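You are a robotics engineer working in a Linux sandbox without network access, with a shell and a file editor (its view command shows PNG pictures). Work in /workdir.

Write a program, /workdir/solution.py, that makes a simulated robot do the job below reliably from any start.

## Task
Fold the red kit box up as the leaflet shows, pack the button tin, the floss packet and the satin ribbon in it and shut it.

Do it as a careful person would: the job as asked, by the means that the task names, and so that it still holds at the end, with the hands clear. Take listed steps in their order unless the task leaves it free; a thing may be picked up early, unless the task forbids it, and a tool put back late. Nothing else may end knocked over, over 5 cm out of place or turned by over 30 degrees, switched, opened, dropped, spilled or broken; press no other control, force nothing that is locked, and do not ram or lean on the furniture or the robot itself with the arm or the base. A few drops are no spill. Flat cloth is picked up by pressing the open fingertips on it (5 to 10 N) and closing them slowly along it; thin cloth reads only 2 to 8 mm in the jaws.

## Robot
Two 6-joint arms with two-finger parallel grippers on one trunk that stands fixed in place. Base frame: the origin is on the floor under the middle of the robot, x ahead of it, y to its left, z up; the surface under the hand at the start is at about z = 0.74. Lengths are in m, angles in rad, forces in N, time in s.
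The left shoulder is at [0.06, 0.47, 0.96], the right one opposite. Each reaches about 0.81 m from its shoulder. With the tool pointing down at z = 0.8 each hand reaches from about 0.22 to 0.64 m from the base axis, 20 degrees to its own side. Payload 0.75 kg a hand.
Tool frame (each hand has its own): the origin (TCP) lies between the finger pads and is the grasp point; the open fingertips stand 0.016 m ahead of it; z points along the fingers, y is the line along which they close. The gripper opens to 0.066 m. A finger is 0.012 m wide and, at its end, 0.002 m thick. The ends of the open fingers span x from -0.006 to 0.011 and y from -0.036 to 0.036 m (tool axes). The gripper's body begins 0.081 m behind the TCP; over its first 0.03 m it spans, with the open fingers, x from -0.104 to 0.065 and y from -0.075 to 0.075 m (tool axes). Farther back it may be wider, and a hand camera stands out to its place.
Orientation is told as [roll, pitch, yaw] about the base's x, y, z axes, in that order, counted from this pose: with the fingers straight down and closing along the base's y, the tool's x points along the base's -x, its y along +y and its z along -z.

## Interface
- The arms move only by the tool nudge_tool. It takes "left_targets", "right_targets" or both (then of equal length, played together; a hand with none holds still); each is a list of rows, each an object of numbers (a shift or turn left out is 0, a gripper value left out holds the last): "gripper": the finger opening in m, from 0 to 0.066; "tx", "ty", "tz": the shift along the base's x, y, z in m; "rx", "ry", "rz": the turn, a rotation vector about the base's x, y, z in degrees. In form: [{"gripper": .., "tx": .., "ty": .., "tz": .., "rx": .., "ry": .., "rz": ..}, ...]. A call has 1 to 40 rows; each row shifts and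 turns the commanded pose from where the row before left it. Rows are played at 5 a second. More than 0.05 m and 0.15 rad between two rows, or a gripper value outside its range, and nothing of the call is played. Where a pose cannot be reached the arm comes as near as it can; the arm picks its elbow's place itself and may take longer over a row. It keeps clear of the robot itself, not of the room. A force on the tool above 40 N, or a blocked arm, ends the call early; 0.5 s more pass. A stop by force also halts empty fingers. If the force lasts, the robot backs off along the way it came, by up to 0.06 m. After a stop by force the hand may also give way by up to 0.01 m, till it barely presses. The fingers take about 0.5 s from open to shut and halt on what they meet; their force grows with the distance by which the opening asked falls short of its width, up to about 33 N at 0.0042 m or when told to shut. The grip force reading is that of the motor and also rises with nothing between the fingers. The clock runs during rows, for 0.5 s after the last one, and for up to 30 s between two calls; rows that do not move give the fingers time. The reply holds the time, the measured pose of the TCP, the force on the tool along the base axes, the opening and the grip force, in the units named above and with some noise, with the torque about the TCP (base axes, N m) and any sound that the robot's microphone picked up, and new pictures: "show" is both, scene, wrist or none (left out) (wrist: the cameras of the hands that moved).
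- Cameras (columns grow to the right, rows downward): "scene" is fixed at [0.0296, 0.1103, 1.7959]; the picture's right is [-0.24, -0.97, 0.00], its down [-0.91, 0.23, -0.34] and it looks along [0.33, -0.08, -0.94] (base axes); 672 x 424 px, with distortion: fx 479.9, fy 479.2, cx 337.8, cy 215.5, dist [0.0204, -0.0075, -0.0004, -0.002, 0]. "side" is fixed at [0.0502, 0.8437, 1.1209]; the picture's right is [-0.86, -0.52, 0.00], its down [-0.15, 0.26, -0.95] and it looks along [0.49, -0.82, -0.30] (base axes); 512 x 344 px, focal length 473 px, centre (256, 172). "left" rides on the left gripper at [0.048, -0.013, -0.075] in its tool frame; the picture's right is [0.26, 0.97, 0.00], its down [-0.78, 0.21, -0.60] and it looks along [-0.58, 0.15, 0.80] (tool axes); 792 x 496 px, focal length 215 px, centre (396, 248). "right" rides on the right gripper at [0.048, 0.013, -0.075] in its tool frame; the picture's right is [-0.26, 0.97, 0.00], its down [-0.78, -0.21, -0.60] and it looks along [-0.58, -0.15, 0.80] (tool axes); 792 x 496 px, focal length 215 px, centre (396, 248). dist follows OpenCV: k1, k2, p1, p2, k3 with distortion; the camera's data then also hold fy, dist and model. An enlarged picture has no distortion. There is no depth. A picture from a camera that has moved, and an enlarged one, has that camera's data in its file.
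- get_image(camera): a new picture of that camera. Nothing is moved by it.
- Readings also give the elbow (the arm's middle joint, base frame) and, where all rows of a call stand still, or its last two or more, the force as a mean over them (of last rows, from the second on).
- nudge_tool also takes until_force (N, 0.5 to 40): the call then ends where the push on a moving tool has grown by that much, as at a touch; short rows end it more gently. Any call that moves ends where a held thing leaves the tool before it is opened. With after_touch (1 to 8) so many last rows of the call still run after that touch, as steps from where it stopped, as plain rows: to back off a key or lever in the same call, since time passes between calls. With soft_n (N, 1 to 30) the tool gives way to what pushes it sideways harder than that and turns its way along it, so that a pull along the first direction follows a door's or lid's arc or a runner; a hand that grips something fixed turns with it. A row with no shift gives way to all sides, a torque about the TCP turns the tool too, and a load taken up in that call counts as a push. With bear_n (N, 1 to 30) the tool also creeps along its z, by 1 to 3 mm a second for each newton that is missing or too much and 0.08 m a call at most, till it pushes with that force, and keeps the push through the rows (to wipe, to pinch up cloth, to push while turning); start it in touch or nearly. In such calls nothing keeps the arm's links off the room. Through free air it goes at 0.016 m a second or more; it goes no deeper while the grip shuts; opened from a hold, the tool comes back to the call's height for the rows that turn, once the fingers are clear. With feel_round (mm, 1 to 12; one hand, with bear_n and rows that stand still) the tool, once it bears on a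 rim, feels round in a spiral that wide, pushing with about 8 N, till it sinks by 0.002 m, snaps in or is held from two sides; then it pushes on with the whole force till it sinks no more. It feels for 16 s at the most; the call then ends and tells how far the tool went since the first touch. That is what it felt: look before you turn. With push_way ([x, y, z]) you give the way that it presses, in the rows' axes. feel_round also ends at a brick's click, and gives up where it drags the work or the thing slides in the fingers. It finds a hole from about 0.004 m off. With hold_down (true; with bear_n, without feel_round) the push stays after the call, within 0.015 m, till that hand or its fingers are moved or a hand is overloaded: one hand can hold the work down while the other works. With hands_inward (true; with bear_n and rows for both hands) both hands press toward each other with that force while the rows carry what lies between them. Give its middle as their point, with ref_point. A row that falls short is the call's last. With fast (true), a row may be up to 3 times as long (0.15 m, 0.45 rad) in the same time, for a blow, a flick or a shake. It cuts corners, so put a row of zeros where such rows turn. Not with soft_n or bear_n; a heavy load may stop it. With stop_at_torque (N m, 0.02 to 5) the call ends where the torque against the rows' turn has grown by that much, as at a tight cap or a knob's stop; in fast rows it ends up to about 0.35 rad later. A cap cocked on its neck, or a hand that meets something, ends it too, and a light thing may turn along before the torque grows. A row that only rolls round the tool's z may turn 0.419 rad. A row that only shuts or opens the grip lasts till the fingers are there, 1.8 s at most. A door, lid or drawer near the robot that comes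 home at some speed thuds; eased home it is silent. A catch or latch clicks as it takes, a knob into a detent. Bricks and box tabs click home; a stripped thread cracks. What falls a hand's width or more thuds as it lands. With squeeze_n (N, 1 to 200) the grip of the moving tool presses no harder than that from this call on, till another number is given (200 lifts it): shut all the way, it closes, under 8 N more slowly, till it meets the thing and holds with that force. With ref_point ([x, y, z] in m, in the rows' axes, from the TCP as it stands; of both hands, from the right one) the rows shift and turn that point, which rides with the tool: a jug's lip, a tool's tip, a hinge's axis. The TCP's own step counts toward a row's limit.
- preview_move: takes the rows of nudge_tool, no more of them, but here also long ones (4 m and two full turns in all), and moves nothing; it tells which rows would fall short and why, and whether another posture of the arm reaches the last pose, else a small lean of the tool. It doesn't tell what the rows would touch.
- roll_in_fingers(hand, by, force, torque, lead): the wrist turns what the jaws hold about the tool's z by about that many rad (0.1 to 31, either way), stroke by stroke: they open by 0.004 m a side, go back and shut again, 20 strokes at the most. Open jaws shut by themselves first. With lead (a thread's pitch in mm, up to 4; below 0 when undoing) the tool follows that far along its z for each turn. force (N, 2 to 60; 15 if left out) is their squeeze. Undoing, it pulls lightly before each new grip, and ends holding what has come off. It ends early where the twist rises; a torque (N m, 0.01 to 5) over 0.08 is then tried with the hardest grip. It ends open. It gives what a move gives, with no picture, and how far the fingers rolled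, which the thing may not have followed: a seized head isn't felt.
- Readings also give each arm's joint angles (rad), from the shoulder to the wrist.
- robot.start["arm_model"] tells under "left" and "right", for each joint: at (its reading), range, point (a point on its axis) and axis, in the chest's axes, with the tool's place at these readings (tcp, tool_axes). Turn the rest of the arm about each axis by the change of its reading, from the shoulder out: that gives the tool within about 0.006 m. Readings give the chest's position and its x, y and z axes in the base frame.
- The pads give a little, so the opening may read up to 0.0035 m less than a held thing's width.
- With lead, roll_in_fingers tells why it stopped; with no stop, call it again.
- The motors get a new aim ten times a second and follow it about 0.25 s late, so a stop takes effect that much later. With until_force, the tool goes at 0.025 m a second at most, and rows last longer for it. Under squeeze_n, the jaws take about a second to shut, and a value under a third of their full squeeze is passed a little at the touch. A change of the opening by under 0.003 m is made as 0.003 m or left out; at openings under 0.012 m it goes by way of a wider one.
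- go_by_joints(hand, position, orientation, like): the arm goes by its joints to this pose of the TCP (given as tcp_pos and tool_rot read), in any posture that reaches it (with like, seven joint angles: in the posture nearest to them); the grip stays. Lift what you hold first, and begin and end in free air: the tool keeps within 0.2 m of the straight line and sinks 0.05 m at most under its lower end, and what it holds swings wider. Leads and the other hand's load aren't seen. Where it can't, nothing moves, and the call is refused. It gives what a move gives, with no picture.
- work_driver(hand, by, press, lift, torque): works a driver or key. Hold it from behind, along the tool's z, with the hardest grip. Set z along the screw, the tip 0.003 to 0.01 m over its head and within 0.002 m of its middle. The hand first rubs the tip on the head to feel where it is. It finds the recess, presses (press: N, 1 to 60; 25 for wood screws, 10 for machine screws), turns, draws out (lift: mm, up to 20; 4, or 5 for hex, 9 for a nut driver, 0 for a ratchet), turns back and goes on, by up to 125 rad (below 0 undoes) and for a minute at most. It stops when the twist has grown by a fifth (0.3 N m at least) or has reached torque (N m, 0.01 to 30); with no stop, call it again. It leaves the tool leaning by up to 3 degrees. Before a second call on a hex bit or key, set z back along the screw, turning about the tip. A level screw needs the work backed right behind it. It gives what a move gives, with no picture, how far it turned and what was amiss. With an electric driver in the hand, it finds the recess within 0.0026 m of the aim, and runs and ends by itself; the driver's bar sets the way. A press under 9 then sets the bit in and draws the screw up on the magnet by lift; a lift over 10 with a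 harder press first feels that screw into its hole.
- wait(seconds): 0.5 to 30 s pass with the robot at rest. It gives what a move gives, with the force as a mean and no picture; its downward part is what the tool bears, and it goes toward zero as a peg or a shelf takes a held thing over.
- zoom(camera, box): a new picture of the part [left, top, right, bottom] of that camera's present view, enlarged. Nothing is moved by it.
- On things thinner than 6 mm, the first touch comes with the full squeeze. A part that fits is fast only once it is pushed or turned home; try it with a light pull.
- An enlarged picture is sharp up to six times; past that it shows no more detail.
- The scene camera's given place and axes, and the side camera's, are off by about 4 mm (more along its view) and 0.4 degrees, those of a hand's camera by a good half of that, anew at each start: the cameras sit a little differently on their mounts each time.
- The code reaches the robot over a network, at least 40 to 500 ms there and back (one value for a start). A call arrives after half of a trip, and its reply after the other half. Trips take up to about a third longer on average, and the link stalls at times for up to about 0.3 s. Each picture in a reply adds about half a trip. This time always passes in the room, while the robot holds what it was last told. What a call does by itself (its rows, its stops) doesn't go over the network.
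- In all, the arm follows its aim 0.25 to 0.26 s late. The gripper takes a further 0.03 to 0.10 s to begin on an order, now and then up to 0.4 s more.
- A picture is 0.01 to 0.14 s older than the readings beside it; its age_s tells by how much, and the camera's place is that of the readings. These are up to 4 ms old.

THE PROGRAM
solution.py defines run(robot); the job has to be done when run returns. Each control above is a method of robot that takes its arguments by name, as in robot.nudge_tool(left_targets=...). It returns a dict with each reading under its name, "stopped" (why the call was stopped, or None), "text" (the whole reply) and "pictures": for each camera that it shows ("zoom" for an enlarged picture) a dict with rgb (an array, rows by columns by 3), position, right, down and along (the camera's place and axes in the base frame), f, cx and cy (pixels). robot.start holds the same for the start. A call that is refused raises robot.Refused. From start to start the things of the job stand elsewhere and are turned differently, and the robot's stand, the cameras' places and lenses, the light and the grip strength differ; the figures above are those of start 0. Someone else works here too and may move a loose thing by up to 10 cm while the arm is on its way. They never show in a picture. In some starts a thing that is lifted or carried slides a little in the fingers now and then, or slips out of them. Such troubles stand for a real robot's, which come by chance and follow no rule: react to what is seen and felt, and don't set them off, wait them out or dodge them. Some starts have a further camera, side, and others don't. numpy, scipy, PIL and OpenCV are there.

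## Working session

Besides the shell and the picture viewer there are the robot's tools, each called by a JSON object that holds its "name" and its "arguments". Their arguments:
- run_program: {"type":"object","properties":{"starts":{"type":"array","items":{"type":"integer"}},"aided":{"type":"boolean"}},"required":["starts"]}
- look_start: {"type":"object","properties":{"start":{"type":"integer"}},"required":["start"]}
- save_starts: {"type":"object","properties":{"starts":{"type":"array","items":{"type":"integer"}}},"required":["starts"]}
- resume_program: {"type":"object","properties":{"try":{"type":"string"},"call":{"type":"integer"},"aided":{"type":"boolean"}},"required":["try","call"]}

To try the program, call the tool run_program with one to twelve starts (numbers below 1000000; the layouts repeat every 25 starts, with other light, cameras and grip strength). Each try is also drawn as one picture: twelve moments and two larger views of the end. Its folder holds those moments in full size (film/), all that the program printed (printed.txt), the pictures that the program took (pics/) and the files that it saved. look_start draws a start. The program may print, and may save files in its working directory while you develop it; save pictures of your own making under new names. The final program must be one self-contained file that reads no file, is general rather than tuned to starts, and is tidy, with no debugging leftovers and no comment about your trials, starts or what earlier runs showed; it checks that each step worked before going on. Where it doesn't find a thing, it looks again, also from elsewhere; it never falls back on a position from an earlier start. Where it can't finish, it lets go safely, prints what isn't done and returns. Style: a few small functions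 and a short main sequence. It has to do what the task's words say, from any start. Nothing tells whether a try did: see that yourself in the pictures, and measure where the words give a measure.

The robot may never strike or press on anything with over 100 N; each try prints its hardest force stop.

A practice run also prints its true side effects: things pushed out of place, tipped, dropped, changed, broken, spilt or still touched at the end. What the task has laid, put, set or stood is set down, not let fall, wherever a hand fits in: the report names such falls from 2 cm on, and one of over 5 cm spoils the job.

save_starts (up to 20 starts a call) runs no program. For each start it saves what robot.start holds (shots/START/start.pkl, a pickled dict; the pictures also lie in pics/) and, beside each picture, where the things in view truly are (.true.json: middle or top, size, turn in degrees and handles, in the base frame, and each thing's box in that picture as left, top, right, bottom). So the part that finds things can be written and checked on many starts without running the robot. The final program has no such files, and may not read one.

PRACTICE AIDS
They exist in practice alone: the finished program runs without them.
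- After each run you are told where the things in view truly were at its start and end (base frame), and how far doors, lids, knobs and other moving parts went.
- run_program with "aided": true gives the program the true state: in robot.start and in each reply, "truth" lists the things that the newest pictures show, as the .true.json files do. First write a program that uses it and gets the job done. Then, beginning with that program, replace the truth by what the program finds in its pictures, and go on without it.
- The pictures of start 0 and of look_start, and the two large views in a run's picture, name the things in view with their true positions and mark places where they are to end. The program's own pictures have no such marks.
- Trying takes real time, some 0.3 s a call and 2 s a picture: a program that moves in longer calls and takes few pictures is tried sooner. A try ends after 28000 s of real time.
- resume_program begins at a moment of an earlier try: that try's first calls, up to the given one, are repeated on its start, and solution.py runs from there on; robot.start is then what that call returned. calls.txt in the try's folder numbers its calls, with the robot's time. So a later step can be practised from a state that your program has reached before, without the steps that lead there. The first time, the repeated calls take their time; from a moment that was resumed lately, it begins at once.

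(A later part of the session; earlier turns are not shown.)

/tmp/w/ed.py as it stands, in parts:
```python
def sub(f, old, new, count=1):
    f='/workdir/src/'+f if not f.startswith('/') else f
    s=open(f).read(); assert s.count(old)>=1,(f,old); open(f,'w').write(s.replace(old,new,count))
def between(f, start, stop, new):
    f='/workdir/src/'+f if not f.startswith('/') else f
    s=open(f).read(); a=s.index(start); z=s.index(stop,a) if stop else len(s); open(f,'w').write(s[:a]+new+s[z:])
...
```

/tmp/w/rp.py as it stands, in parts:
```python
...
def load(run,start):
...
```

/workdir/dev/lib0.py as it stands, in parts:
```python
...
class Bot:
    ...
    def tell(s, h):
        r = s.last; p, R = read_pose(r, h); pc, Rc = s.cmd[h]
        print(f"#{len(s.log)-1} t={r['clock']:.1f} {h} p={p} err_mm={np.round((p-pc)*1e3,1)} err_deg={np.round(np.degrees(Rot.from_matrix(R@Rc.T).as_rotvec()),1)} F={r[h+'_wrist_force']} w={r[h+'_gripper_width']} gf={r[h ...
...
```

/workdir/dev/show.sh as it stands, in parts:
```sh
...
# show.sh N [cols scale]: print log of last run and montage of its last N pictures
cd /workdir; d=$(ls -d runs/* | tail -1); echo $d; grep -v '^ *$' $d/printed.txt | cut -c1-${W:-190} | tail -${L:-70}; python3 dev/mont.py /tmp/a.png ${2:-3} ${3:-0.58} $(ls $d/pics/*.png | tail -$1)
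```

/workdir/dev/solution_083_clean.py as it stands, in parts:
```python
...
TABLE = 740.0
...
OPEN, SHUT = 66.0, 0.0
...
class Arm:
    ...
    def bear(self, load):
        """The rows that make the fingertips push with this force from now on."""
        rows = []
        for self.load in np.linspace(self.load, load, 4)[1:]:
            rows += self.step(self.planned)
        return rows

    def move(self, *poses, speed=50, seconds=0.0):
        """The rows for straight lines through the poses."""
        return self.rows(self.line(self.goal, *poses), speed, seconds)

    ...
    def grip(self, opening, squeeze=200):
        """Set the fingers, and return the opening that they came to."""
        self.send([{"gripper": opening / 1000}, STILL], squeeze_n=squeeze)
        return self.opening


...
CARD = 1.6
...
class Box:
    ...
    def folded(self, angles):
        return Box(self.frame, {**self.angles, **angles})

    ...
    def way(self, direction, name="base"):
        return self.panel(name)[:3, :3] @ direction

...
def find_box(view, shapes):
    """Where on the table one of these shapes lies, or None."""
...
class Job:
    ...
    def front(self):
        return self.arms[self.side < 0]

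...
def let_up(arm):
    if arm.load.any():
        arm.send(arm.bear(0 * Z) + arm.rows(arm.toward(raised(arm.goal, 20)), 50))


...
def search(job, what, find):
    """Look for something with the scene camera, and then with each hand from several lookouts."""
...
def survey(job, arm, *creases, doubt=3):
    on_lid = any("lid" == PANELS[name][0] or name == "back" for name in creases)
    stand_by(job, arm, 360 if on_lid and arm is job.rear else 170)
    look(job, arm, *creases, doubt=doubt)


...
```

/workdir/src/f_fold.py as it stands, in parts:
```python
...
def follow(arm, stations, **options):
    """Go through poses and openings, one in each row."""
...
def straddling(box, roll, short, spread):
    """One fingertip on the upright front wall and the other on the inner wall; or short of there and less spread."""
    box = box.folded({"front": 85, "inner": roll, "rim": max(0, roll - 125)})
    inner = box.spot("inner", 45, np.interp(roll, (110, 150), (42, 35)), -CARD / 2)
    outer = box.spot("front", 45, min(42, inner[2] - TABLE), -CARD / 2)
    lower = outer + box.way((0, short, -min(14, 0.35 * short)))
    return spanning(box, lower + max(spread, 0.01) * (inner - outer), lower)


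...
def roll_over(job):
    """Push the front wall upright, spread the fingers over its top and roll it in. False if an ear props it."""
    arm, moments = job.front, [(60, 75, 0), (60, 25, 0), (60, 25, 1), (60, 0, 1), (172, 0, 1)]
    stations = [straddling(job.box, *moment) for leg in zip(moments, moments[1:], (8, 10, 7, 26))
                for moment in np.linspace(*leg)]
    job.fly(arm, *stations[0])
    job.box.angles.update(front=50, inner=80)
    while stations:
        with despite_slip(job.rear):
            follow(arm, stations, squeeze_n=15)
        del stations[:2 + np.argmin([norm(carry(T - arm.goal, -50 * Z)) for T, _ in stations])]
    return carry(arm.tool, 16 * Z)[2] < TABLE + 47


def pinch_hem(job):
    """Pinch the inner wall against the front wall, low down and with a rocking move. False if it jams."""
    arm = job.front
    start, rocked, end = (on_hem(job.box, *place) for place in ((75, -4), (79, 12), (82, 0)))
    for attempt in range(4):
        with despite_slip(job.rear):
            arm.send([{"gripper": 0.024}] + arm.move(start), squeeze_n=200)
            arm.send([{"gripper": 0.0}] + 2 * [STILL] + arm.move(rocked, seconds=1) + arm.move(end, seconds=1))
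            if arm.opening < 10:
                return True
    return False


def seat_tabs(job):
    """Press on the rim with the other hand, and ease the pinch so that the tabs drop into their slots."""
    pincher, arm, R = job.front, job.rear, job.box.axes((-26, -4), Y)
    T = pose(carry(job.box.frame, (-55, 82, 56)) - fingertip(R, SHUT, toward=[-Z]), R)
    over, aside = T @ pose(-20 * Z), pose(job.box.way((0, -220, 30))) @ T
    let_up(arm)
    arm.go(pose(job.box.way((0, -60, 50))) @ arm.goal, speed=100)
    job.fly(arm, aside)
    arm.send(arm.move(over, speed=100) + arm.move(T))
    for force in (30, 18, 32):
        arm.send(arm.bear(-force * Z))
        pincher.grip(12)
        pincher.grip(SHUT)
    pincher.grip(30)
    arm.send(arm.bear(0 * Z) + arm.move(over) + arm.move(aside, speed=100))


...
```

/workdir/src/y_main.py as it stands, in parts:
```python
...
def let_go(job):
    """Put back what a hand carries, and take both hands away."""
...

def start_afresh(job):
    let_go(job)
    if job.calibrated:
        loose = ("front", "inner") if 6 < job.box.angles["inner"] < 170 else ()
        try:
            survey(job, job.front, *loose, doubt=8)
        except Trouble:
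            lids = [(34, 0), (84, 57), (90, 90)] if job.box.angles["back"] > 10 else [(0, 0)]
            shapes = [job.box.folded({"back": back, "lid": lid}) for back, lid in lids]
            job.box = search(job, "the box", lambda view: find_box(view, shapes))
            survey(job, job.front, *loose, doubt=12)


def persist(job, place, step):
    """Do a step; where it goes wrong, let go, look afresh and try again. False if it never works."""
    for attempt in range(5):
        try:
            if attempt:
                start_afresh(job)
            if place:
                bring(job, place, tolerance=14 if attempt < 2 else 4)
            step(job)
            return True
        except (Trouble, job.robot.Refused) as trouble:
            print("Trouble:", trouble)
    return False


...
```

View /tmp/w/v.png

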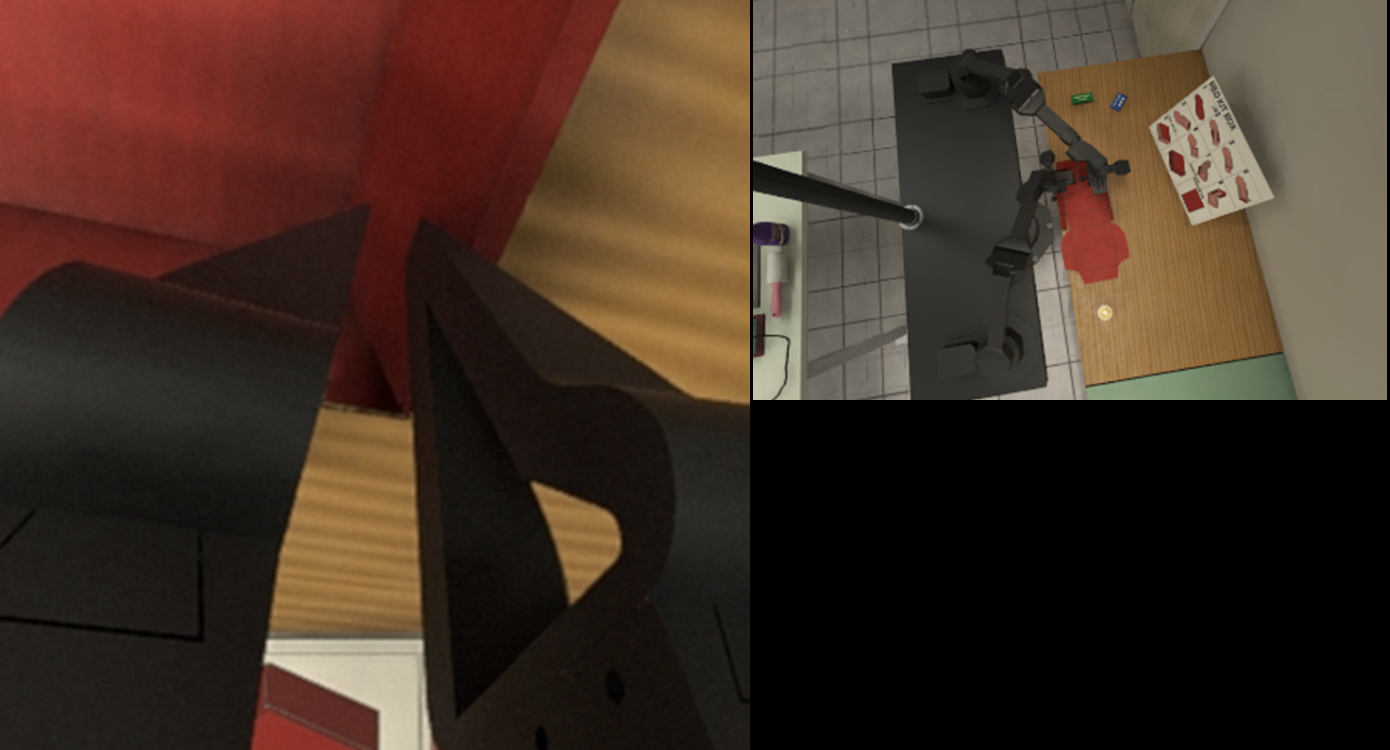

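```bash
cd /workdir; cat > /tmp/w/pinch.py <<'E'
import pickle,glob,sys,numpy as np
out=[]
for d in sorted(glob.glob('/workdir/runs/0[5-8]*/dev.pkl')):
    try: snaps,looks,calls=pickle.load(open(d,'rb'))
    except Exception as e: continue
    for i,(n,name,kw,r) in enumerate(calls[:-1]):
        for h in ('left','right'):
            rows=kw.get(h+'_targets')
            if rows and rows[0]=={'gripper':0.024} and h+'_gripper_width' in calls[i+1][3]:
                out.append((round(1000*calls[i+1][3][h+'_gripper_width'],1),d.split('/')[-2]))
print(len(out)); print(sorted(w for w,_ in out)); print(sorted(out)[:6])
E
python3 /tmp/w/pinch.py; sed -n 1,235p src/d_vision.py
```

```text
141
[0.0, 0.0, 0.0, 0.0, 4.9, 4.9, 5.0, 5.0, 5.0, 5.0, 5.0, 5.0, 5.0, 5.0, 5.1, 5.1, 5.1, 5.1, 5.1, 5.1, 5.1, 5.1, 5.1, 5.1, 5.1, 5.1, 5.1, 5.1, 5.2, 5.2, 5.2, 5.2, 5.2, 5.2, 5.2, 5.2, 5.2, 5.2, 5.2, 5.2, 5.2, 5.2, 5.3, 5.3, 5.3, 5.3, 5.3, 5.3, 5.3, 5.3, 5.3, 5.3, 5.3, 5.3, 5.4, 5.4, 5.4, 5.4, 5.4, 5.4, 5.4, 5.4, 5.4, 5.4, 5.4, 5.4, 5.4, 5.4, 5.4, 5.4, 5.4, 5.4, 5.4, 5.4, 5.4, 5.4, 5.4, 5.4, 5.4, 5.5, 5.5, 5.5, 5.5, 5.5, 5.5, 5.5, 5.5, 5.5, 5.5, 5.5, 5.5, 5.5, 5.5, 5.5, 5.5, 5.5, 5.6, 5.6, 5.6, 5.6, 5.6, 5.6, 5.6, 5.6, 5.6, 5.6, 5.7, 5.7, 5.7, 5.7, 5.7, 5.7, 5.7, 5.7, 5.7, 5.7, 5.7, 5.8, 5.9, 5.9, 6.1, 6.4, 6.6, 7.0, 7.8, 9.0, 9.7, 15.0, 22.4, 23.6, 24.1, 26.3, 34.2, 34.3, 42.9, 45.5, 45.5, 45.9, 55.8, 56.5, 56.5]
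[(0.0, '088_start176'), (0.0, '088_start176'), (0.0, '088_start176'), (0.0, '088_start176'), (4.9, '064_start77'), (4.9, '081_start24')]

# ------------------------------------------------------------------ vision

class View:
    """A picture with its camera."""

    def __init__(self, picture):
        self.rgb = picture["rgb"]
        U, _, V = np.linalg.svd(np.array([picture["right"], picture["down"], picture["along"]]).T)
        self.camera = pose(1000 * np.array(picture["position"]), U @ V)
        self.focal = np.array([picture["f"], picture.get("fy", picture["f"])])
        self.centre = np.array([picture["cx"], picture["cy"]]) - 0.5
        self.dist = picture.get("dist", [0] * 5)
        self.log = np.log(cv2.GaussianBlur(self.rgb.astype("f"), (0, 0), 0.7) + 6)
        self.redness = self.log @ np.float32([1, -1.5, 0.5])
        dark = (self.log[..., 0] < np.log(120)) & (self.log[..., 0] - self.log[..., 2] < 0.55)
        item = self.log[..., 1:].max(axis=-1) - self.log[..., 0] > 0.3
        self.votes = np.where(dark | item, 0, np.where(self.redness > 0.45, 1, -1)).astype("f")

    def project(self, points, camera=None):
        p = carry(inv(self.camera if camera is None else camera), points)
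        x, y = np.moveaxis(p[..., :2] / np.maximum(p[..., 2:], 1), -1, 0)
        k1, k2, p1, p2, k3 = self.dist
        r = np.minimum(x * x + y * y, 2)
        s = 1 + r * (k1 + r * (k2 + r * k3))
        bent = [x * s + 2 * p1 * x * y + p2 * (r + 2 * x * x), y * s + p1 * (r + 2 * y * y) + 2 * p2 * x * y]
        return np.stack(bent, -1) * self.focal + self.centre

    def through(self, pixels):
        """Points on the lines of sight of these pixels."""
        rays = np.insert((pixels - self.centre) / self.focal, 2, 1, axis=-1)
        return carry(self.camera, 100 * rays)

    def shows(self, pixels):
        return np.all((pixels > 1) & (pixels < np.array(self.rgb.shape[1::-1]) - 2), axis=-1)


def sample(image, pixels):
    return cv2.remap(image, pixels.astype("f"), None, cv2.INTER_LINEAR, borderMode=cv2.BORDER_REPLICATE)


def outline_samples(spacing=3.0):
    """Points along all panels' edges: the panel's number, the point, the outward normal."""
    found = []
    for number, (name, (_, _, _, outline)) in enumerate(PANELS.items()):
        for corners, sign in [(outline, 1)] + [(slot[::-1], -1) for slot in SLOTS if name == "base"]:
            corners = np.c_[corners, np.zeros(len(corners))]
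            for a, b in zip(corners, np.roll(corners, -1, 0)):
                count = int(norm(b - a) / spacing)
                normal = sign * np.cross(unit(b - a), Z)
                found += [(number, a + (b - a) * (k + 0.5) / count, normal) for k in range(count)]
    return [np.array(column) for column in zip(*found)]


def blank_map():
    """The flat blank at two pixels a millimetre: each panel's number, and -1 beside it."""
    chart = np.full((1600, 1600), -1, np.int16)
    shapes = [(panel[3], number) for number, panel in enumerate(PANELS.values())] + [(s, -1) for s in SLOTS]
    for corners, number in shapes:
        cv2.fillPoly(chart, [np.int32(np.round(2 * np.array(corners) + 800))], number)
    return chart


EDGE_PANEL, EDGE_POINT, EDGE_NORMAL = outline_samples()
BLANK = blank_map()


def first_hit(frames, eye, points):
    """The panel that each ray from the eye through a point meets first (-1: none), and how far off."""
    panel, depth = np.full(len(points), -1), np.full(len(points), np.inf)
    for number, frame in enumerate(inv(frames)):
        start, ray = carry(frame, eye), (points - eye) @ frame[:3, :3].T
        t = -start[2] / (ray[:, 2] + 1e-9)
        column, row = np.clip(2 * (start + t[:, None] * ray)[:, :2] + 800.5, 0, 1599).astype(int).T
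        hit = (BLANK[row, column] == number) & (t > 0) & (t < depth)
        panel[hit], depth[hit] = number, t[hit]
    return panel, depth


def panel_frames(box):
    return np.array([box.panel(name) for name in PANELS])


def placed(frames, points, which=slice(None)):
    T = frames[EDGE_PANEL[which]]
    return np.einsum("nij,nj->ni", T[:, :3, :3], points) + T[:, :3, 3]


def visible_edges(view, camera, box):
    """The edge samples that should show: indices, flat points, pixels, normals, card behind them."""
    frames, eye = panel_frames(box), camera[:3, 3]
    middle, faces = placed(frames, EDGE_POINT), frames[EDGE_PANEL, :3, 2]
    facing = np.sum(faces * (eye - middle), axis=1) / norm(eye - middle, axis=1)
    flat = EDGE_POINT + np.sign(facing)[:, None] * Z * CARD / 2
    pixels = view.project(placed(frames, flat), camera)
    along = view.project(placed(frames, flat + np.cross(Z, EDGE_NORMAL)), camera) - pixels
    outward = view.project(placed(frames, flat + EDGE_NORMAL), camera) - pixels
    normals = along[:, ::-1] * [1, -1] / (norm(along, axis=1)[:, None] + 1e-9)
    normals *= np.sign(np.sum(normals * outward, axis=1))[:, None]
    hidden = first_hit(frames, eye, placed(frames, EDGE_POINT - EDGE_NORMAL))[1] < 0.99
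    behind = first_hit(frames, eye, placed(frames, EDGE_POINT + 3 * EDGE_NORMAL))[0]
    alike = (behind >= 0) & (abs(np.sum(faces * frames[behind, :3, 2], axis=1)) > 0.9)
    ahead = carry(inv(camera), middle)[:, 2] > 20
    which = np.flatnonzero(ahead & view.shows(pixels) & ~hidden & ~alike)
    return which, flat[which], pixels[which], normals[which], behind[which] >= 0


def edge_offsets(view, pixels, normals, on_card, reach):
    """How far along each normal the picture has the card's edge; NaN where it has none."""
    steps = np.arange(-reach - 2, reach + 2.1, 0.5)
    line = pixels[:, None] + steps[None, :, None] * normals[:, None]
    red, light = sample(view.redness, line), sample(view.log[..., 0], line)
    votes = sample(view.votes, line) * view.shows(line)
    inner, outer = votes[:, :-8], votes[:, 8:]
    reddening, dimming = red[:, 3:-5] - red[:, 5:-3], light[:, 3:-5] - light[:, 5:-3]
    border = (inner > 0.5) & (outer < -0.5) & (red[:, :-8] - red[:, 8:] > 0.3)
    fold = (np.maximum(inner, outer) > 0.5) & (np.minimum(abs(inner), abs(outer)) > 0.3)
    slope = np.where(on_card[:, None], fold * (np.hypot(reddening, dimming) - 0.03), border * reddening)
    steps, index = steps[4:-4], np.arange(len(pixels))
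    best = np.argmax(slope * np.exp(-0.5 * (steps / reach) ** 2), axis=1)
    around = np.arange(-2, 3)
    weight = np.maximum(slope[index[:, None], np.clip(best[:, None] + around, 0, len(steps) - 1)], 0) ** 2
    offsets = steps[best] + 0.5 * weight @ around / (weight.sum(axis=1) + 1e-9)
    return np.where(slope[index, best] > 0.03, offsets, np.nan)


def fit_edges(view, model, sigma, reaches=(40, 28, 18, 12, 8, 5, 3, 3)):
    """Fit model(x) -> (camera, box) to the picture. Returns x and its covariance."""
    sigma = np.array(sigma, float)
    x, covariance = 0 * sigma, np.diag(sigma ** 2)
    for reach in reaches:
        which, flat, pixels, normals, on_card = visible_edges(view, *model(x))
        if len(which) < 10:
            break
        offsets = edge_offsets(view, pixels, normals, on_card, reach)
        ok = ~np.isnan(offsets)
        slopes = []
        for nudge in 0.01 * np.eye(len(x)):
            camera, box = model(x + nudge)
            moved = view.project(placed(panel_frames(box), flat[ok], which[ok]), camera) - pixels[ok]
            slopes.append(np.sum(moved * normals[ok], axis=1) / 0.01)
        J, step, scale = np.array(slopes).T, 0 * x, max(0.8, reach / 5)
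        for _ in range(8):
            error = offsets[ok] - J @ step
            weight = np.where(on_card[ok], 0.1, 0.25) / (scale ** 2 + error ** 2)
            covariance = inv(J.T @ (weight[:, None] * J) + np.diag(sigma ** -2))
            step = covariance @ (J.T @ (weight * offsets[ok]) - x / sigma ** 2)
        x = x + step
    return x, covariance


PIVOT = pose(90 * Z)


def fit_camera(view, box):
    """Move the view's camera to where the box's outline shows it. Returns the covariance about the pivot."""
    pivot = view.camera @ PIVOT

    def model(x):
        return pivot @ twist(x) @ inv(PIVOT), box

    x, covariance = fit_edges(view, model, [15, 15, 15, 4, 4, 4])
    view.camera = model(x)[0]
    return covariance


def shifted(box, x):
    """The box moved on the table by x, y and a turn."""
    return Box(pose([x[0], x[1], 0]) @ turn(Z, x[2], box.frame[:3, 3]) @ box.frame, box.angles)


def agreement(view, box):
    """The share of the box's outline, where no hand hides it, that the picture confirms."""
    _, _, pixels, normals, on_card = visible_edges(view, view.camera, box)
    if not len(pixels):
        return 0
    beside = sample(view.votes, np.array([pixels - 4 * normals, pixels + 4 * normals]))
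    plain = ~on_card & np.all(abs(beside) > 0.5, axis=0)
    return np.sum(plain & ~np.isnan(edge_offsets(view, pixels, normals, on_card, 3))) / max(20, plain.sum())


def likeness(view, box):
    """How well the picture shows the box in this shape: by its red area and by its edges."""
    _, _, pixels, normals, on_card = visible_edges(view, view.camera, box)
    if not len(pixels):
        return 0
    grid = np.mgrid[:view.rgb.shape[1]:6, :view.rgb.shape[0]:6].reshape(2, -1).T
    columns, rows = grid[first_hit(panel_frames(box), view.camera[:3, 3], view.through(grid))[0] >= 0].T
    found = ~np.isnan(edge_offsets(view, pixels, normals, on_card, 2))
    return 3 * view.votes[rows, columns].sum() + np.sum(found - 0.5 * abs(sample(view.votes, pixels[None])[0]))


def crease_range(name):
    low = -60 if "ear" in name.split() else 0
    return low, {"inner": 184, "front": 97, "back": 97, "lid": 97}.get(name, 116)


def scan(view, box, creases):
    """Try these creases at all angles. Two shapes can look alike, so keep the best one and its best rival."""
    trials = product(*(range(*crease_range(name), 4 * len(creases)) for name in creases))
    ranked = sorted(trials, key=lambda angles: -likeness(view, box.folded(dict(zip(creases, angles)))))
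    rivals = [angles for angles in ranked if norm(np.subtract(angles, ranked[0])) > 14]
    return [box.folded(dict(zip(creases, angles))) for angles in ranked[:1] + rivals[:1]]


def refine(view, box, doubt, creases):
    """Fit the box's place, so far good to `doubt` mm, these creases, and those that still stand loose."""
    loose = [name for name in PANELS if ("side" in name or "ear" in name or name in ("front", "inner"))
             and box.angles["inner"] < 170 and max(box.angles[name], box.angles[PANELS[name][0]]) > 35]
    names = sorted({*creases, *loose})

    def model(x):
        return view.camera, shifted(box, x).folded({name: box.angles[name] + a for name, a in zip(names, x[3:])})

    sigma = [doubt, doubt, doubt / 3] + [8 if name in (*creases, "inner") else 3 for name in names]
    reaches = [reach for reach in (30, 20, 12, 8, 5, 3, 3) if reach <= max(8, 3 * doubt)]
    return model(fit_edges(view, model, sigma, reaches)[0])[1]


# The table as seen from above: rows run along x and columns along y.
MAP_STEP = 2.5
MAP_X, MAP_Y = np.arange(0, 900, MAP_STEP), np.arange(-750, 750, MAP_STEP)
MAP = np.stack(np.meshgrid(MAP_X, MAP_Y, indexing="ij"), -1)
ON_TABLE = (abs(MAP[..., 1]) < 660) & (MAP[..., 0] > 170)


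def level(places, height):
    return np.insert(places, 2, TABLE + height, axis=-1)


def from_above(view, image, height=0.0):
    """A picture laid on a level plane; zero where it shows nothing, or only at a grazing angle."""
    points = level(MAP, height)
    pixels, rays = view.project(points), points - view.camera[:3, 3]
    laid = sample(image, pixels)
```

```bash
cd /workdir; sed -n 235,346p src/d_vision.py; cat src/g_pack.py src/h_shut.py; cat src/a_geom.py | head -30
```

```text
    laid = sample(image, pixels)
    laid[~view.shows(pixels) | (rays @ view.camera[:3, 2] < 20) | (norm(rays, axis=-1) > -2.2 * rays[..., 2])] = 0
    return laid


def find_box(view, shapes):
    """Where on the table one of these shapes lies, or None."""
    votes = cv2.copyMakeBorder(from_above(view, view.votes), 160, 160, 160, 160, cv2.BORDER_CONSTANT)
    trials = []
    for box in shapes:
        places = MAP[:320, :320] - MAP[160, 160] + box.frame[:2, 3]
        hit = first_hit(panel_frames(box), view.camera[:3, 3], level(places, 0).reshape(-1, 3))[0]
        outline = (hit >= 0).reshape(320, 320).astype("f")
        for yaw in np.arange(-70, 71, 2.0):
            template = cv2.warpAffine(outline, cv2.getRotationMatrix2D((160, 160), yaw, 1), (320, 320))
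            _, score, _, (column, row) = cv2.minMaxLoc(cv2.matchTemplate(votes, template, cv2.TM_CCORR))
            shift = np.array([row * MAP_STEP, MAP_Y[0] + column * MAP_STEP]) - box.frame[:2, 3]
            trials.append((score / outline.sum(), shifted(box, [*shift, yaw])))
    score, box = max(trials, key=lambda trial: trial[0])
    return box if score > 0.4 else None


TIN, FLOSS, SPOOL = "button tin", "floss packet", "satin ribbon"
ITEMS = {TIN: (70, 42), FLOSS: (85, 36), SPOOL: (50, 50)}
ITEM_HEIGHT = 18


def bare_table(view):
    """Where the view shows the table's wood."""
    red, green, blue = np.moveaxis(from_above(view, view.log), -1, 0)
    return (red - blue > 0.5) & (red > green) & (from_above(view, view.votes) < 0)


def far_obstacles(view):
    """Where, far out on the table, something larger than the items stands, such as the leaflet."""
    _, patch, stats, _ = cv2.connectedComponentsWithStats(np.uint8(bare_table(view)), connectivity=4)
    wood = (patch > 0) & (stats[patch, cv2.CC_STAT_AREA] > 2400)  # smaller patches of its colour are print
    covered = np.uint8((from_above(view, view.log[..., 0]) > 0) & ~wood & (MAP[..., 0] > 580))
    return MAP[cv2.morphologyEx(covered, cv2.MORPH_OPEN, np.ones((25, 25))) > 0]


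def mean_under(image, mask):
    return cv2.filter2D(image, -1, np.float32(mask / mask.sum()))


def ring_mean(image, inner=9, outer=19):
    radius = norm(MAP[:29, :29] - MAP[14, 14], axis=-1)
    return mean_under(image, (inner <= radius) & (radius <= outer))


def ring_spread(image, *radii):
    return np.sqrt(abs(ring_mean(image ** 2, *radii) - ring_mean(image, *radii) ** 2))


def peak(score, least):
    return np.r_[MAP.reshape(-1, 2)[score.argmax()], 0] if score.max() > least else None


def oblong(name, yaw, margin):
    places = (MAP[:51, :51] - MAP[25, 25]) @ about_z(np.radians(yaw))[:2, :2]
    return np.clip(0.5 + np.min(np.array(ITEMS[name]) / 2 + margin - abs(places), axis=-1) / MAP_STEP, 0, 1)


def find_oblong(view, name, height, colour):
    """Find an item by its colour and size. Glare and the fingers count neither for nor against."""
    warm = (view.log[..., 0] - view.log[..., 2] > 0.45) & (view.log[..., 0] > np.log(70))
    top, bottom = (cv2.morphologyEx(from_above(view, np.float32(np.where(colour, 1, -1 * warm)), h),
                                    cv2.MORPH_CLOSE, np.ones((5, 5))) for h in (height, height - ITEM_HEIGHT))
    votes = np.minimum(top, bottom)
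    coloured, yaws = np.maximum(votes, 0), np.arange(0, 180, 6)
    scores = np.array([mean_under(votes, oblong(name, yaw, 0))
                       - mean_under(coloured, oblong(name, yaw, 14) - oblong(name, yaw, 6)) for yaw in yaws])
    scores *= ON_TABLE
    if scores.max() < 0.35:
        return None
    turns, rows, columns = good = np.nonzero(scores > scores.max() - 0.05)
    weights = scores[good] - scores.max() + 0.05
    yaw = np.angle(weights @ np.exp(2j * np.radians(yaws[turns])), deg=True) / 2
    return np.r_[weights @ MAP[rows, columns] / weights.sum(), yaw]


def find_spool(view, height, expected):
    """The ribbon's spool has a yellow label with a white middle and a white rim."""
    red, green, blue = np.moveaxis(from_above(view, view.log, height), -1, 0)
    pale = blue - 0.7 * green
    label, rim = ring_mean(pale), ring_mean(pale, 22.3, 24.6)
    contrast = np.minimum(ring_mean(pale, 0, 4) - label, 2 * (rim - label))
    score = contrast / (ring_spread(pale) + 0.03)
    score += 0.9 * (norm(MAP - expected[:2], axis=-1) < 20)
    yellow = (ring_mean(red) > np.log(60)) & (ring_mean(green - blue) > 0.15) & (ring_mean(red - green) < 0.55)
    return peak(score * (ON_TABLE & yellow), 2.3)


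def find_white_disc(view, height):
    """Upside down or in glare, the spool is a plain white disc."""
    red, _, blue = np.moveaxis(from_above(view, view.log, height), -1, 0)
    pale, disc, around = blue - red, (0, 21), (28, 34)
    contrast = ring_mean(pale, *disc) - ring_mean(pale, *around)
    score = contrast / (2 * ring_spread(pale, *disc) + ring_spread(pale, *around) + 0.03)
    white = (ring_mean(blue, *disc) > np.log(80)) & (abs(ring_mean(pale, *disc)) < 0.5)
    return peak(score * (ON_TABLE & white), 2)


def find_item(view, name, expected=0 * Z, height=ITEM_HEIGHT):
    """An item's x, y and turn, or None."""
    red, green, blue = np.moveaxis(view.log, -1, 0)
    if name == TIN:
        return find_oblong(view, name, height, (blue - red > 0.25) & (blue - green > 0.18))
    if name == FLOSS:
        return find_oblong(view, name, height, (green - red > 0.25) & (green - blue > 0.25))
    place = find_spool(view, height, expected)
    return find_white_disc(view, height) if place is None else place


# --------------------------------------------------------------- the items

PLACES_IN_BOX = {TIN: (28, 30), FLOSS: (-30, 23), SPOOL: (21, -42)}
WORK_AREAS = [(595, -320, 165), (535, -395, 275)]  # far limit, limit on the lid's side, limit on the front's
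GRASP_HEIGHT = 4
HAND_OUTLINE = [(-115, 0, 0), (0, 78, 0), (62, 0, 0), (0, -78, 0)]


def half_spans(name, yaw):
    """How far an item that is turned by yaw reaches along x and along y."""
    return norm(about_z(np.radians(yaw))[:2, :2] * ITEMS[name], axis=1) / 2


def in_work_area(job, places, spans):
    x, y = places[..., 0], job.side * places[..., 1]
    return np.any([(x < far + spans[0]) & (low - spans[1] < y) & (y < high + spans[1])
                   for far, low, high in WORK_AREAS], axis=0)


def over_card(box, places):
    """Which of these places on the table the box covers."""
    return (first_hit(panel_frames(box), 1e5 * Z, level(places, 0).reshape(-1, 3))[0] >= 0).reshape(places.shape[:-1])


def in_the_way(job, name):
    """Whether an item lies where the folding needs room, or on the card, which would drag it along."""
    place = job.items[name]
    footprint = np.mgrid[-0.5:0.5:5j, -0.5:0.5:5j].T * ITEMS[name] @ about_z(np.radians(place[2]))[:2, :2].T
    return in_work_area(job, place, half_spans(name, place[2])) or over_card(job.box, footprint + place[:2]).any()


def in_box(job, name):
    place = job.items[name]
    middle = carry(inv(job.box.frame), level(place[:2], 0))[:2]
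    return np.all(abs(middle) + half_spans(name, place[2] - job.box.yaw) < 86)


def room_around(job, name, places):
    """The distance from these places to the nearest other item."""
    return np.min([norm(places - place[:2], axis=-1) for other, place in job.items.items() if other != name], axis=0)


def locate(job, name):
    job.items[name] = search(job, "the " + name, lambda view: find_item(view, name))


def sight(job, view, name, expected=None):
    """Note where the view shows an item. False if it doesn't."""
    place = find_item(view, name, job.items.get(name, 0 * Z) if expected is None else expected)
    if place is not None:
        job.items[name] = place
    return place is not None


def clear_of_obstacles(job, T):
    """The gripper's body is high enough to overhang the foot of the leaflet, which leans back."""
    corners = carry(T, HAND_OUTLINE)[:, :2]
    return all(xy[0] < 632 or norm(job.obstacles - xy, axis=1).min(initial=99) > 30 for xy in corners)


def upright_over(job, arm, place, yaws):
    """The easiest pose with the fingers straight down around an item at this place, or None."""
    poses = [pose(level(place[:2], GRASP_HEIGHT + 16), tool_axes(Z, about_z(np.radians(yaw))[:, 0])) for yaw in yaws]
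    farther = pose([5, -5 * arm.side, 0])
    poses = [T for T in poses if arm.reaches(T, farther @ T, raised(T, 75)) and clear_of_obstacles(job, T)]
    return min(poses, key=lambda T: norm(rotation_between(arm.goal, T)), default=None)


def leaning_onto(job, arm, name):
    """The pose for an item that is too far off for an upright grasp: around the spool, or on top of the others."""
    place = level(job.items[name][:2], GRASP_HEIGHT if name == SPOOL else ITEM_HEIGHT)
    home = unit((arm.shoulder - place) * [1, 1, 0])
    for short, lean in product((0, 4, 8, 12), np.arange(0.4, 1.3, 0.05)):
        R = tool_axes(Z + lean * home, -home)
        T = pose(place + short * home - fingertip(R, SHUT, toward=[-Z]), R)
        if arm.reaches(pose(-7 * home) @ T, T, raised(T, 75)):
            return T
    raise Trouble(f"the {name} is out of reach")


def approach(job, arm, name):
    place = job.items[name]
    T = upright_over(job, arm, place, range(0, 360, 30) if name == SPOOL else (place[2], place[2] + 180))
    return leaning_onto(job, arm, name) if T is None else T


def leans(T):
    return T[2, 2] > -0.99


def close_in(job, arm, name, height):
    """Come down over an item, and follow it if it has been moved. Returns the pose at it, or None if it is lost."""
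    T = approach(job, arm, name)
    job.fly(arm, raised(T, height), OPEN)
    for attempt in range(5):
        if not sight(job, job.view(arm), name):
            break
        T = leaning_onto(job, arm, name) if attempt and leans(T) else approach(job, arm, name)
        if norm((raised(T, 28) - arm.goal)[:3, 3]) < 5 and norm(rotation_between(arm.goal, T)) < 6:
            return T
        arm.fly(raised(T, 28), height=85)
    return None


def pull_in(job, arm, name, T):
    """Slide an item toward the shoulder: the spool between the fingers, the others under a fingertip."""
    place, home = job.items[name][:2], unit((arm.shoulder - T[:3, 3]) * [1, 1, 0])
    ways = [70 * about_z(angle) @ home for angle in (0, 0.4, -0.4, 0.8, -0.8)]
    way = max(ways, key=lambda way: min(105, room_around(job, name, place + way[:2])))
    while not arm.reaches(pose(way) @ T, raised(pose(way) @ T, 30)) and norm(way) > 5:
        way *= 0.8
    if name != SPOOL:
        T = pose(-4 * home) @ T
        arm.grip(SHUT)
        arm.send(arm.move(T, speed=30) + arm.bear(-7 * Z) + arm.move(pose(way) @ T))
        let_up(arm)
    elif grasp(arm, name, T):
        arm.go(pose(way) @ arm.goal)
        release(arm)
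    job.items[name][:2] += way[:2]


def grasp(arm, name, T):
    """Take the item that the hand is right over. False if the fingers don't find it."""
    arm.go(pose((arm.goal - arm.tool)[:3, 3]) @ T, speed=30)
    if abs(arm.grip(SHUT, squeeze=8) - ITEMS[name][1]) < 7:
        arm.taken_at = arm.goal
    else:
        arm.grip(OPEN)
    return arm.taken_at is not None


def release(arm):
    arm.grip(min(OPEN, arm.opening + 12))
    arm.taken_at = None
    arm.go(arm.above(arm.goal, 90), speed=80)


def carry_to(job, arm, place, rim, height):
    """Carry the held item at this height to just over the rim around a place."""
    T = upright_over(job, arm, place, (place[2], place[2] + 180))
    if T is None:
        raise Trouble(f"the {arm.name} hand can't set anything down at {np.round(place[:2])}")
    if arm.goal[0, 3] > 530:
        arm.fly(pose((510 - arm.goal[0, 3]) * X) @ arm.above(arm.goal, height), height=height)
    arm.fly(raised(T, rim + 14), height=height)


def set_down(job, arm, name, place, floor):
    """See how the item sits in the fingers, set it down at the place, and see where it lies."""
    drop = arm.tool[2, 3] - (TABLE + GRASP_HEIGHT + 16)
    held = find_item(job.view(arm), name, arm.tool[:3, 3], ITEM_HEIGHT + drop)
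    over = pose([*(place[:2] - (arm.tool[:2, 3] if held is None else held[:2])), 0]) @ arm.goal
    arm.go(raised(over, -5), raised(over, floor - drop), speed=40)
    release(arm)
    arm.grip(OPEN)
    if not sight(job, job.view(arm), name, place):
        locate(job, name)


def hand_for(job, name):
    left, right = job.arms
    return left if job.items[name][1] > 0 else right


def relocate(job, name, done, put):
    """Pick an item up and put it elsewhere, till it is seen to lie where it should."""
    for attempt in range(8):
        if done():
            return
        arm = hand_for(job, name)
        park(arm.other)
        T = close_in(job, arm, name, 70 - 18 * (attempt % 2))
        if T is None:
            locate(job, name)
        elif leans(T):
            pull_in(job, arm, name, T)
        elif not done() and grasp(arm, name, T):
            put(arm)
    raise Trouble(f"the {name} can't be moved")


def parking_place(job, view, name):
    """A bare spot in reach, on the item's side of the table, that the folding doesn't need; or None."""
    arm = hand_for(job, name)
    bare = bare_table(view) | (norm(MAP - job.items[name][:2], axis=-1) < 0.5 * ITEMS[name][0] + 8)
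    bare &= ~over_card(job.box, MAP)
    free = (cv2.erode(np.uint8(bare), np.ones((48, 26))) > 0) & ~in_work_area(job, MAP, (55, 36))
    free &= (room_around(job, name, MAP) > 105) & (abs(MAP[..., 0] - 435) < 135) & (arm.side * MAP[..., 1] > 0)
    spots = sorted(MAP[free], key=lambda spot: norm(spot - (450, 400 * arm.side)))
    return next((spot for spot in spots if upright_over(job, arm, spot, (0, 180)) is not None), None)


def move_aside(job, name):
    def put(arm):
        carry_to(job, arm, spot, 0, max(62, job.box.top + 40))
        set_down(job, arm, name, spot, 0)
        park(arm)

    if in_the_way(job, name):
        spot = np.r_[search(job, "room for the " + name, lambda view: parking_place(job, view, name)), 0]
        relocate(job, name, lambda: not in_the_way(job, name), put)


def clear_table(job):
    """Move the items out of the part of the table that the folding needs."""
    view = job.scene()
    for name in ITEMS:
        if not sight(job, view, name) and name not in job.items:
            locate(job, name)
    for name in sorted(ITEMS, key=lambda name: job.items[name][0]):
        move_aside(job, name)


def pack(job, name):
    def spot():
        x, y = PLACES_IN_BOX[name]
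        return np.r_[carry(job.box.frame, (x, job.side * y, 0))[:2], job.box.yaw + 90]

    def put(arm):
        carry_to(job, arm, spot(), 53, 90 if arm is job.front else job.box.top + 42)
        y = job.box.frame[1, 3]
        look(job, arm)
        job.box.frame[1, 3] = y  # the item and the fingers hide the walls that would tell y
        set_down(job, arm, name, spot(), CARD)

    relocate(job, name, lambda: in_box(job, name), put)


# ---------------------------------------------------------------- shutting

def across_hinge(box, lid):
    """Pose and opening with one fingertip on the upright back wall and the other on the lid."""
    box = box.folded({"back": 90, "lid": lid})
    return spanning(box, box.spot("lid", 0, 50, -CARD / 2), box.spot("back", 0, 38, -CARD / 2))


def lower_lid(job, start, stop):
    follow(job.rear, [across_hinge(job.box, a) for a in np.arange(start, stop + 1, 2)])


def tuck_flap(job):
    """Bend the flap in, and keep it so till its edge is down behind the front wall."""
    arm, box, R = job.front, job.box, job.box.axes((0, 52), Y)

    def at(y, z):
        return pose(carry(box.frame, (0, y, z)) - fingertip(R, SHUT), R)

    arm.go(pose(box.way(35 * Y)) @ arm.goal, at(128, 112), at(84, 98), at(70, 92), at(63, 86))
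    tips, lids = np.linspace((63, 86), (70, 66), 14), np.linspace(68, 83, 14)
    play({arm: sum((arm.step(arm.solve(at(*tip))) for tip in tips), []),
          job.rear: sum((job.rear.step(job.rear.solve(across_hinge(box, a)[0])) for a in lids), [])})
    arm.go(at(120, 95))


def bring_lid_over(job):
    """One hand brings the lid over, while the other keeps the box from sliding away and tucks the flap in."""
    arm, backstop = job.rear, touching(job.box, "front", 0, 40, job.box.axes((0, 45), Y), SHUT)
    job.fly(job.front, pose(job.box.way(15 * Y)) @ backstop, SHUT)
    job.front.go(backstop)
    behind = pose(job.box.way(-14 * Y)) @ across_hinge(job.box, 14)[0]
    if job.box.angles["back"] < 65:
        raise_back_wall(job)
        arm.go(pose(job.box.way(-14 * Y)) @ arm.goal)
        follow(arm, [(behind, OPEN)])
    else:
        job.fly(arm, pose(job.box.way(-40 * Y)) @ behind, OPEN)
    job.box.angles.update(back=84, lid=57, flap=90)
    lower_lid(job, 14, 68)
    tuck_flap(job)
    lower_lid(job, 83, 93)
    job.robot.wait(seconds=15)
    arm.go(*(pose(job.box.way(step)) @ arm.goal for step in ((0, -15, 15), (0, -100, 90))))
    job.robot.wait(seconds=5)


def lid_gap(job):
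    """By how many degrees the lid is seen to stand open."""
    survey(job, job.front, "back", "lid", doubt=6)
    return 180 - job.box.angles["back"] - job.box.angles["lid"]


def contents_show(job):
    view = job.view(job.front)
    return any(find_item(view, name) is not None for name in (TIN, FLOSS))


def check_contents(job):
    """Pack again whatever is seen to lie outside the box."""
    for arm in job.arms:
        park(arm)
    view = job.scene()
    for name in ITEMS:
        sight(job, view, name)
        pack(job, name)


def shut(job):
    if job.box.angles["lid"] < 30:
        check_contents(job)
        park(job.rear)
        survey(job, job.front)
        bring_lid_over(job)
    for attempt in range(5):
        park(job.rear)
        gap = lid_gap(job)
        if gap > 10 or contents_show(job):
            bring_lid_over(job)
        elif gap > 4:
            press(job, job.front, (0, 62, 52), job.box.axes((0, 20), Y), -10 * Z)
        else:
            return
    raise Trouble("the lid doesn't stay shut")
"""Fold the red kit box, pack the tin, the floss and the ribbon, and shut it.

Lengths are in mm and angles in degrees, except joint angles (rad).
"""
from contextlib import contextmanager, suppress
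from functools import partial
from itertools import combinations, product

import cv2
import numpy as np
from scipy.optimize import least_squares
from scipy.spatial.transform import Rotation

TABLE = 740.0
X, Y, Z = np.eye(3)
inv, norm = np.linalg.inv, np.linalg.norm


class Trouble(Exception):
    """A step did not work."""


class Slip(Trouble):
    """The robot has halted because something left the fingers."""


# ---------------------------------------------------------------- geometry

def unit(v):
    return np.asarray(v, float) / norm(v)
```

```bash
cd /workdir; grep -h " a=0" runs/0[6-8]*/printed.txt | grep -v "^$" | wc -l; grep " a=0" runs/0[6-8]*/printed.txt | sed 's/runs\///; s/\/printed.txt//' | grep -v "088_start176" | cut -c1-120 | tail -30; grep -h "^  #[0-9]* [FL] " runs/0[6-8]*/printed.txt | wc -l
```

```text
88
070_start5:  #380 F (417,12,-0.8) ERR [15.8  5.5] -0.1 a=0.02 tilt 21
070_start5:  #388 F (410,13,-0.5) ERR [8.7 6.4] 0.2 a=0.03 tilt 21
070_start5:  #393 F (416,12,-0.8) ERR [15.6  6. ] -0.1 a=0.02 tilt 21
070_start5:  #401 F (409,12,-0.5) ERR [8.4 5.9] 0.2 a=0.03 tilt 21
070_start5:  #406 F (415,12,-0.9) ERR [14.4  5.5] -0.2 a=0.03 tilt 21
070_start7:  #371 F (400,9,0.9)  a=0.61 
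070_start9:  #88 F fs 8/9   a=0.68 
070_start9:  #386 F (382,-21,-1.1) ERR [-14.9 -16.1] 0.1 a=0.25 
070_start9:  #391 F (369,-21,-0.8)  a=0.58 
070_start9:  #414 L (373,-21,-0.2) ERR [ -2.4 -12.6] -6.2 a=0.33 
070_start9:  #425 F (382,-14,0.8) ERR [ 6.9 -5.2] -5.2 a=0.29 
072_start7:  #401 L (398,8,0.6)  a=0.49 
081_start24:  #262 L back 87/84   a=0.55 
081_start9:  #88 F fs 8/9   a=0.69 
081_start91:  #305 L back 86/84   a=0.69 
082_start21:  #447 F (390,-4,0.3)  a=0.66 
082_start3:  #375 F (398,4,-0.5)  a=0.60 
082_start3:  #407 F (399,5,-0.5)  a=0.59 
082_start5:  #263 L back 92/88   a=0.69 
082_start9:  #93 F fs 8/9   a=0.69 
086_start180:  #68 F ns 1/2   a=0.69 
086_start180:  #73 F ns 26/26   a=0.68 
086_start184:  #88 F fs 9/9   a=0.69 
087_start181:  #143 F inner -0/0   a=0.69 
087_start183:  #71 F ns 6/8   a=0.61 
087_start184:  #88 F fs 9/9   a=0.69 
087_start184:  #204 F (393,20,-0.3) ERR [  0.5 -13.7] 0.1 a=0.67 
088_start179:  #82 F (451,147,-15.5) ERR [34.  -3.2] -5.2 a=0.11 
088_start181:  #150 F inner -0/0   a=0.70 
088_start183:  #71 F ns 7/8   a=0.63 
3235
```

```bash
cd /workdir; cat > /tmp/w/e2.py <<'E'
exec(open('/tmp/w/ed.py').read())
sub(F,"min(42, inner[2] - TABLE), -CARD / 2)\n    lower = outer + box.way((0, short, -min(14, 0.35 * short)))","min(36, inner[2] - TABLE), -CARD / 2)\n    lower = outer + box.way((0, short, -0.1 * short))")
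sub(F,"""            follow(arm, stations, squeeze_n=15)
""","""            arm.load = -6 * Z  # the stiff card would lift the outer finger over the wall's top
            follow(arm, stations, squeeze_n=15)
""")
sub(F,"False if it jams.\"\"\"\n    arm = job.front\n    start","False if it jams or escapes.\"\"\"\n    arm = job.front\n    start")
sub(F,"[{\"gripper\": 0.024}] + arm.move(start)","[{\"gripper\": 0.024}] + arm.move(start) + arm.bear(0 * Z)")
sub(F,"""            if arm.opening < 10:
                return True
""","""            if arm.opening < 10:
                return arm.opening > 2
""")
sub(F,"""            seat_tabs(job)
        job.front.grip(OPEN)
""","""            seat_tabs(job)
        let_up(job.front)
        job.front.grip(OPEN)
""")
between(M,"def start_afresh(job):","def persist(",'''def find_again(job):
    lids = [(34, 0), (84, 57), (90, 90)] if job.box.angles["back"] > 10 else [(0, 0)]
    shapes = [job.box.folded({"back": back, "lid": lid}) for back, lid in lids]
    job.box = search(job, "the box", lambda view: find_box(view, shapes))


def start_afresh(job):
    """Let go and see where the box lies. While the front wall hangs loose, only the flat lid can tell."""
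    let_go(job)
    if job.calibrated and 6 < job.box.angles["inner"] < 170:
        find_again(job)
        survey(job, job.rear, "flap", doubt=12)
        survey(job, job.front, "front", "inner")
    elif job.calibrated:
        try:
            survey(job, job.front, doubt=8)
        except Trouble:
            find_again(job)
            survey(job, job.front, doubt=12)


''')
E
python3 /tmp/w/e2.py; cat /tmp/w/ed.py; sed -n '/^def find_again/,/^def run/p' src/y_main.py
```

```text
def sub(f, old, new, count=1):
    f='/workdir/src/'+f if not f.startswith('/') else f
    s=open(f).read(); assert s.count(old)>=1,(f,old); open(f,'w').write(s.replace(old,new,count))
def between(f, start, stop, new):
    f='/workdir/src/'+f if not f.startswith('/') else f
    s=open(f).read(); a=s.index(start); z=s.index(stop,a) if stop else len(s); open(f,'w').write(s[:a]+new+s[z:])
A,B,C,D,E,F,G,H,M='a_geom.py b_arm.py c_box.py d_vision.py e_job.py f_fold.py g_pack.py h_shut.py y_main.py'.split()
def find_again(job):
    lids = [(34, 0), (84, 57), (90, 90)] if job.box.angles["back"] > 10 else [(0, 0)]
    shapes = [job.box.folded({"back": back, "lid": lid}) for back, lid in lids]
    job.box = search(job, "the box", lambda view: find_box(view, shapes))


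def start_afresh(job):
    """Let go and see where the box lies. While the front wall hangs loose, only the flat lid can tell."""
    let_go(job)
    if job.calibrated and 6 < job.box.angles["inner"] < 170:
        find_again(job)
        survey(job, job.rear, "flap", doubt=12)
        survey(job, job.front, "front", "inner")
    elif job.calibrated:
        try:
            survey(job, job.front, doubt=8)
        except Trouble:
            find_again(job)
            survey(job, job.front, doubt=12)


def persist(job, place, step):
    """Do a step; where it goes wrong, let go, look afresh and try again. False if it never works."""
    for attempt in range(5):
        try:
            if attempt:
                start_afresh(job)
            if place:
                bring(job, place, tolerance=14 if attempt < 2 else 4)
            step(job)
            return True
        except (Trouble, job.robot.Refused) as trouble:
            print("Trouble:", trouble)
    return False


def run(robot):
```

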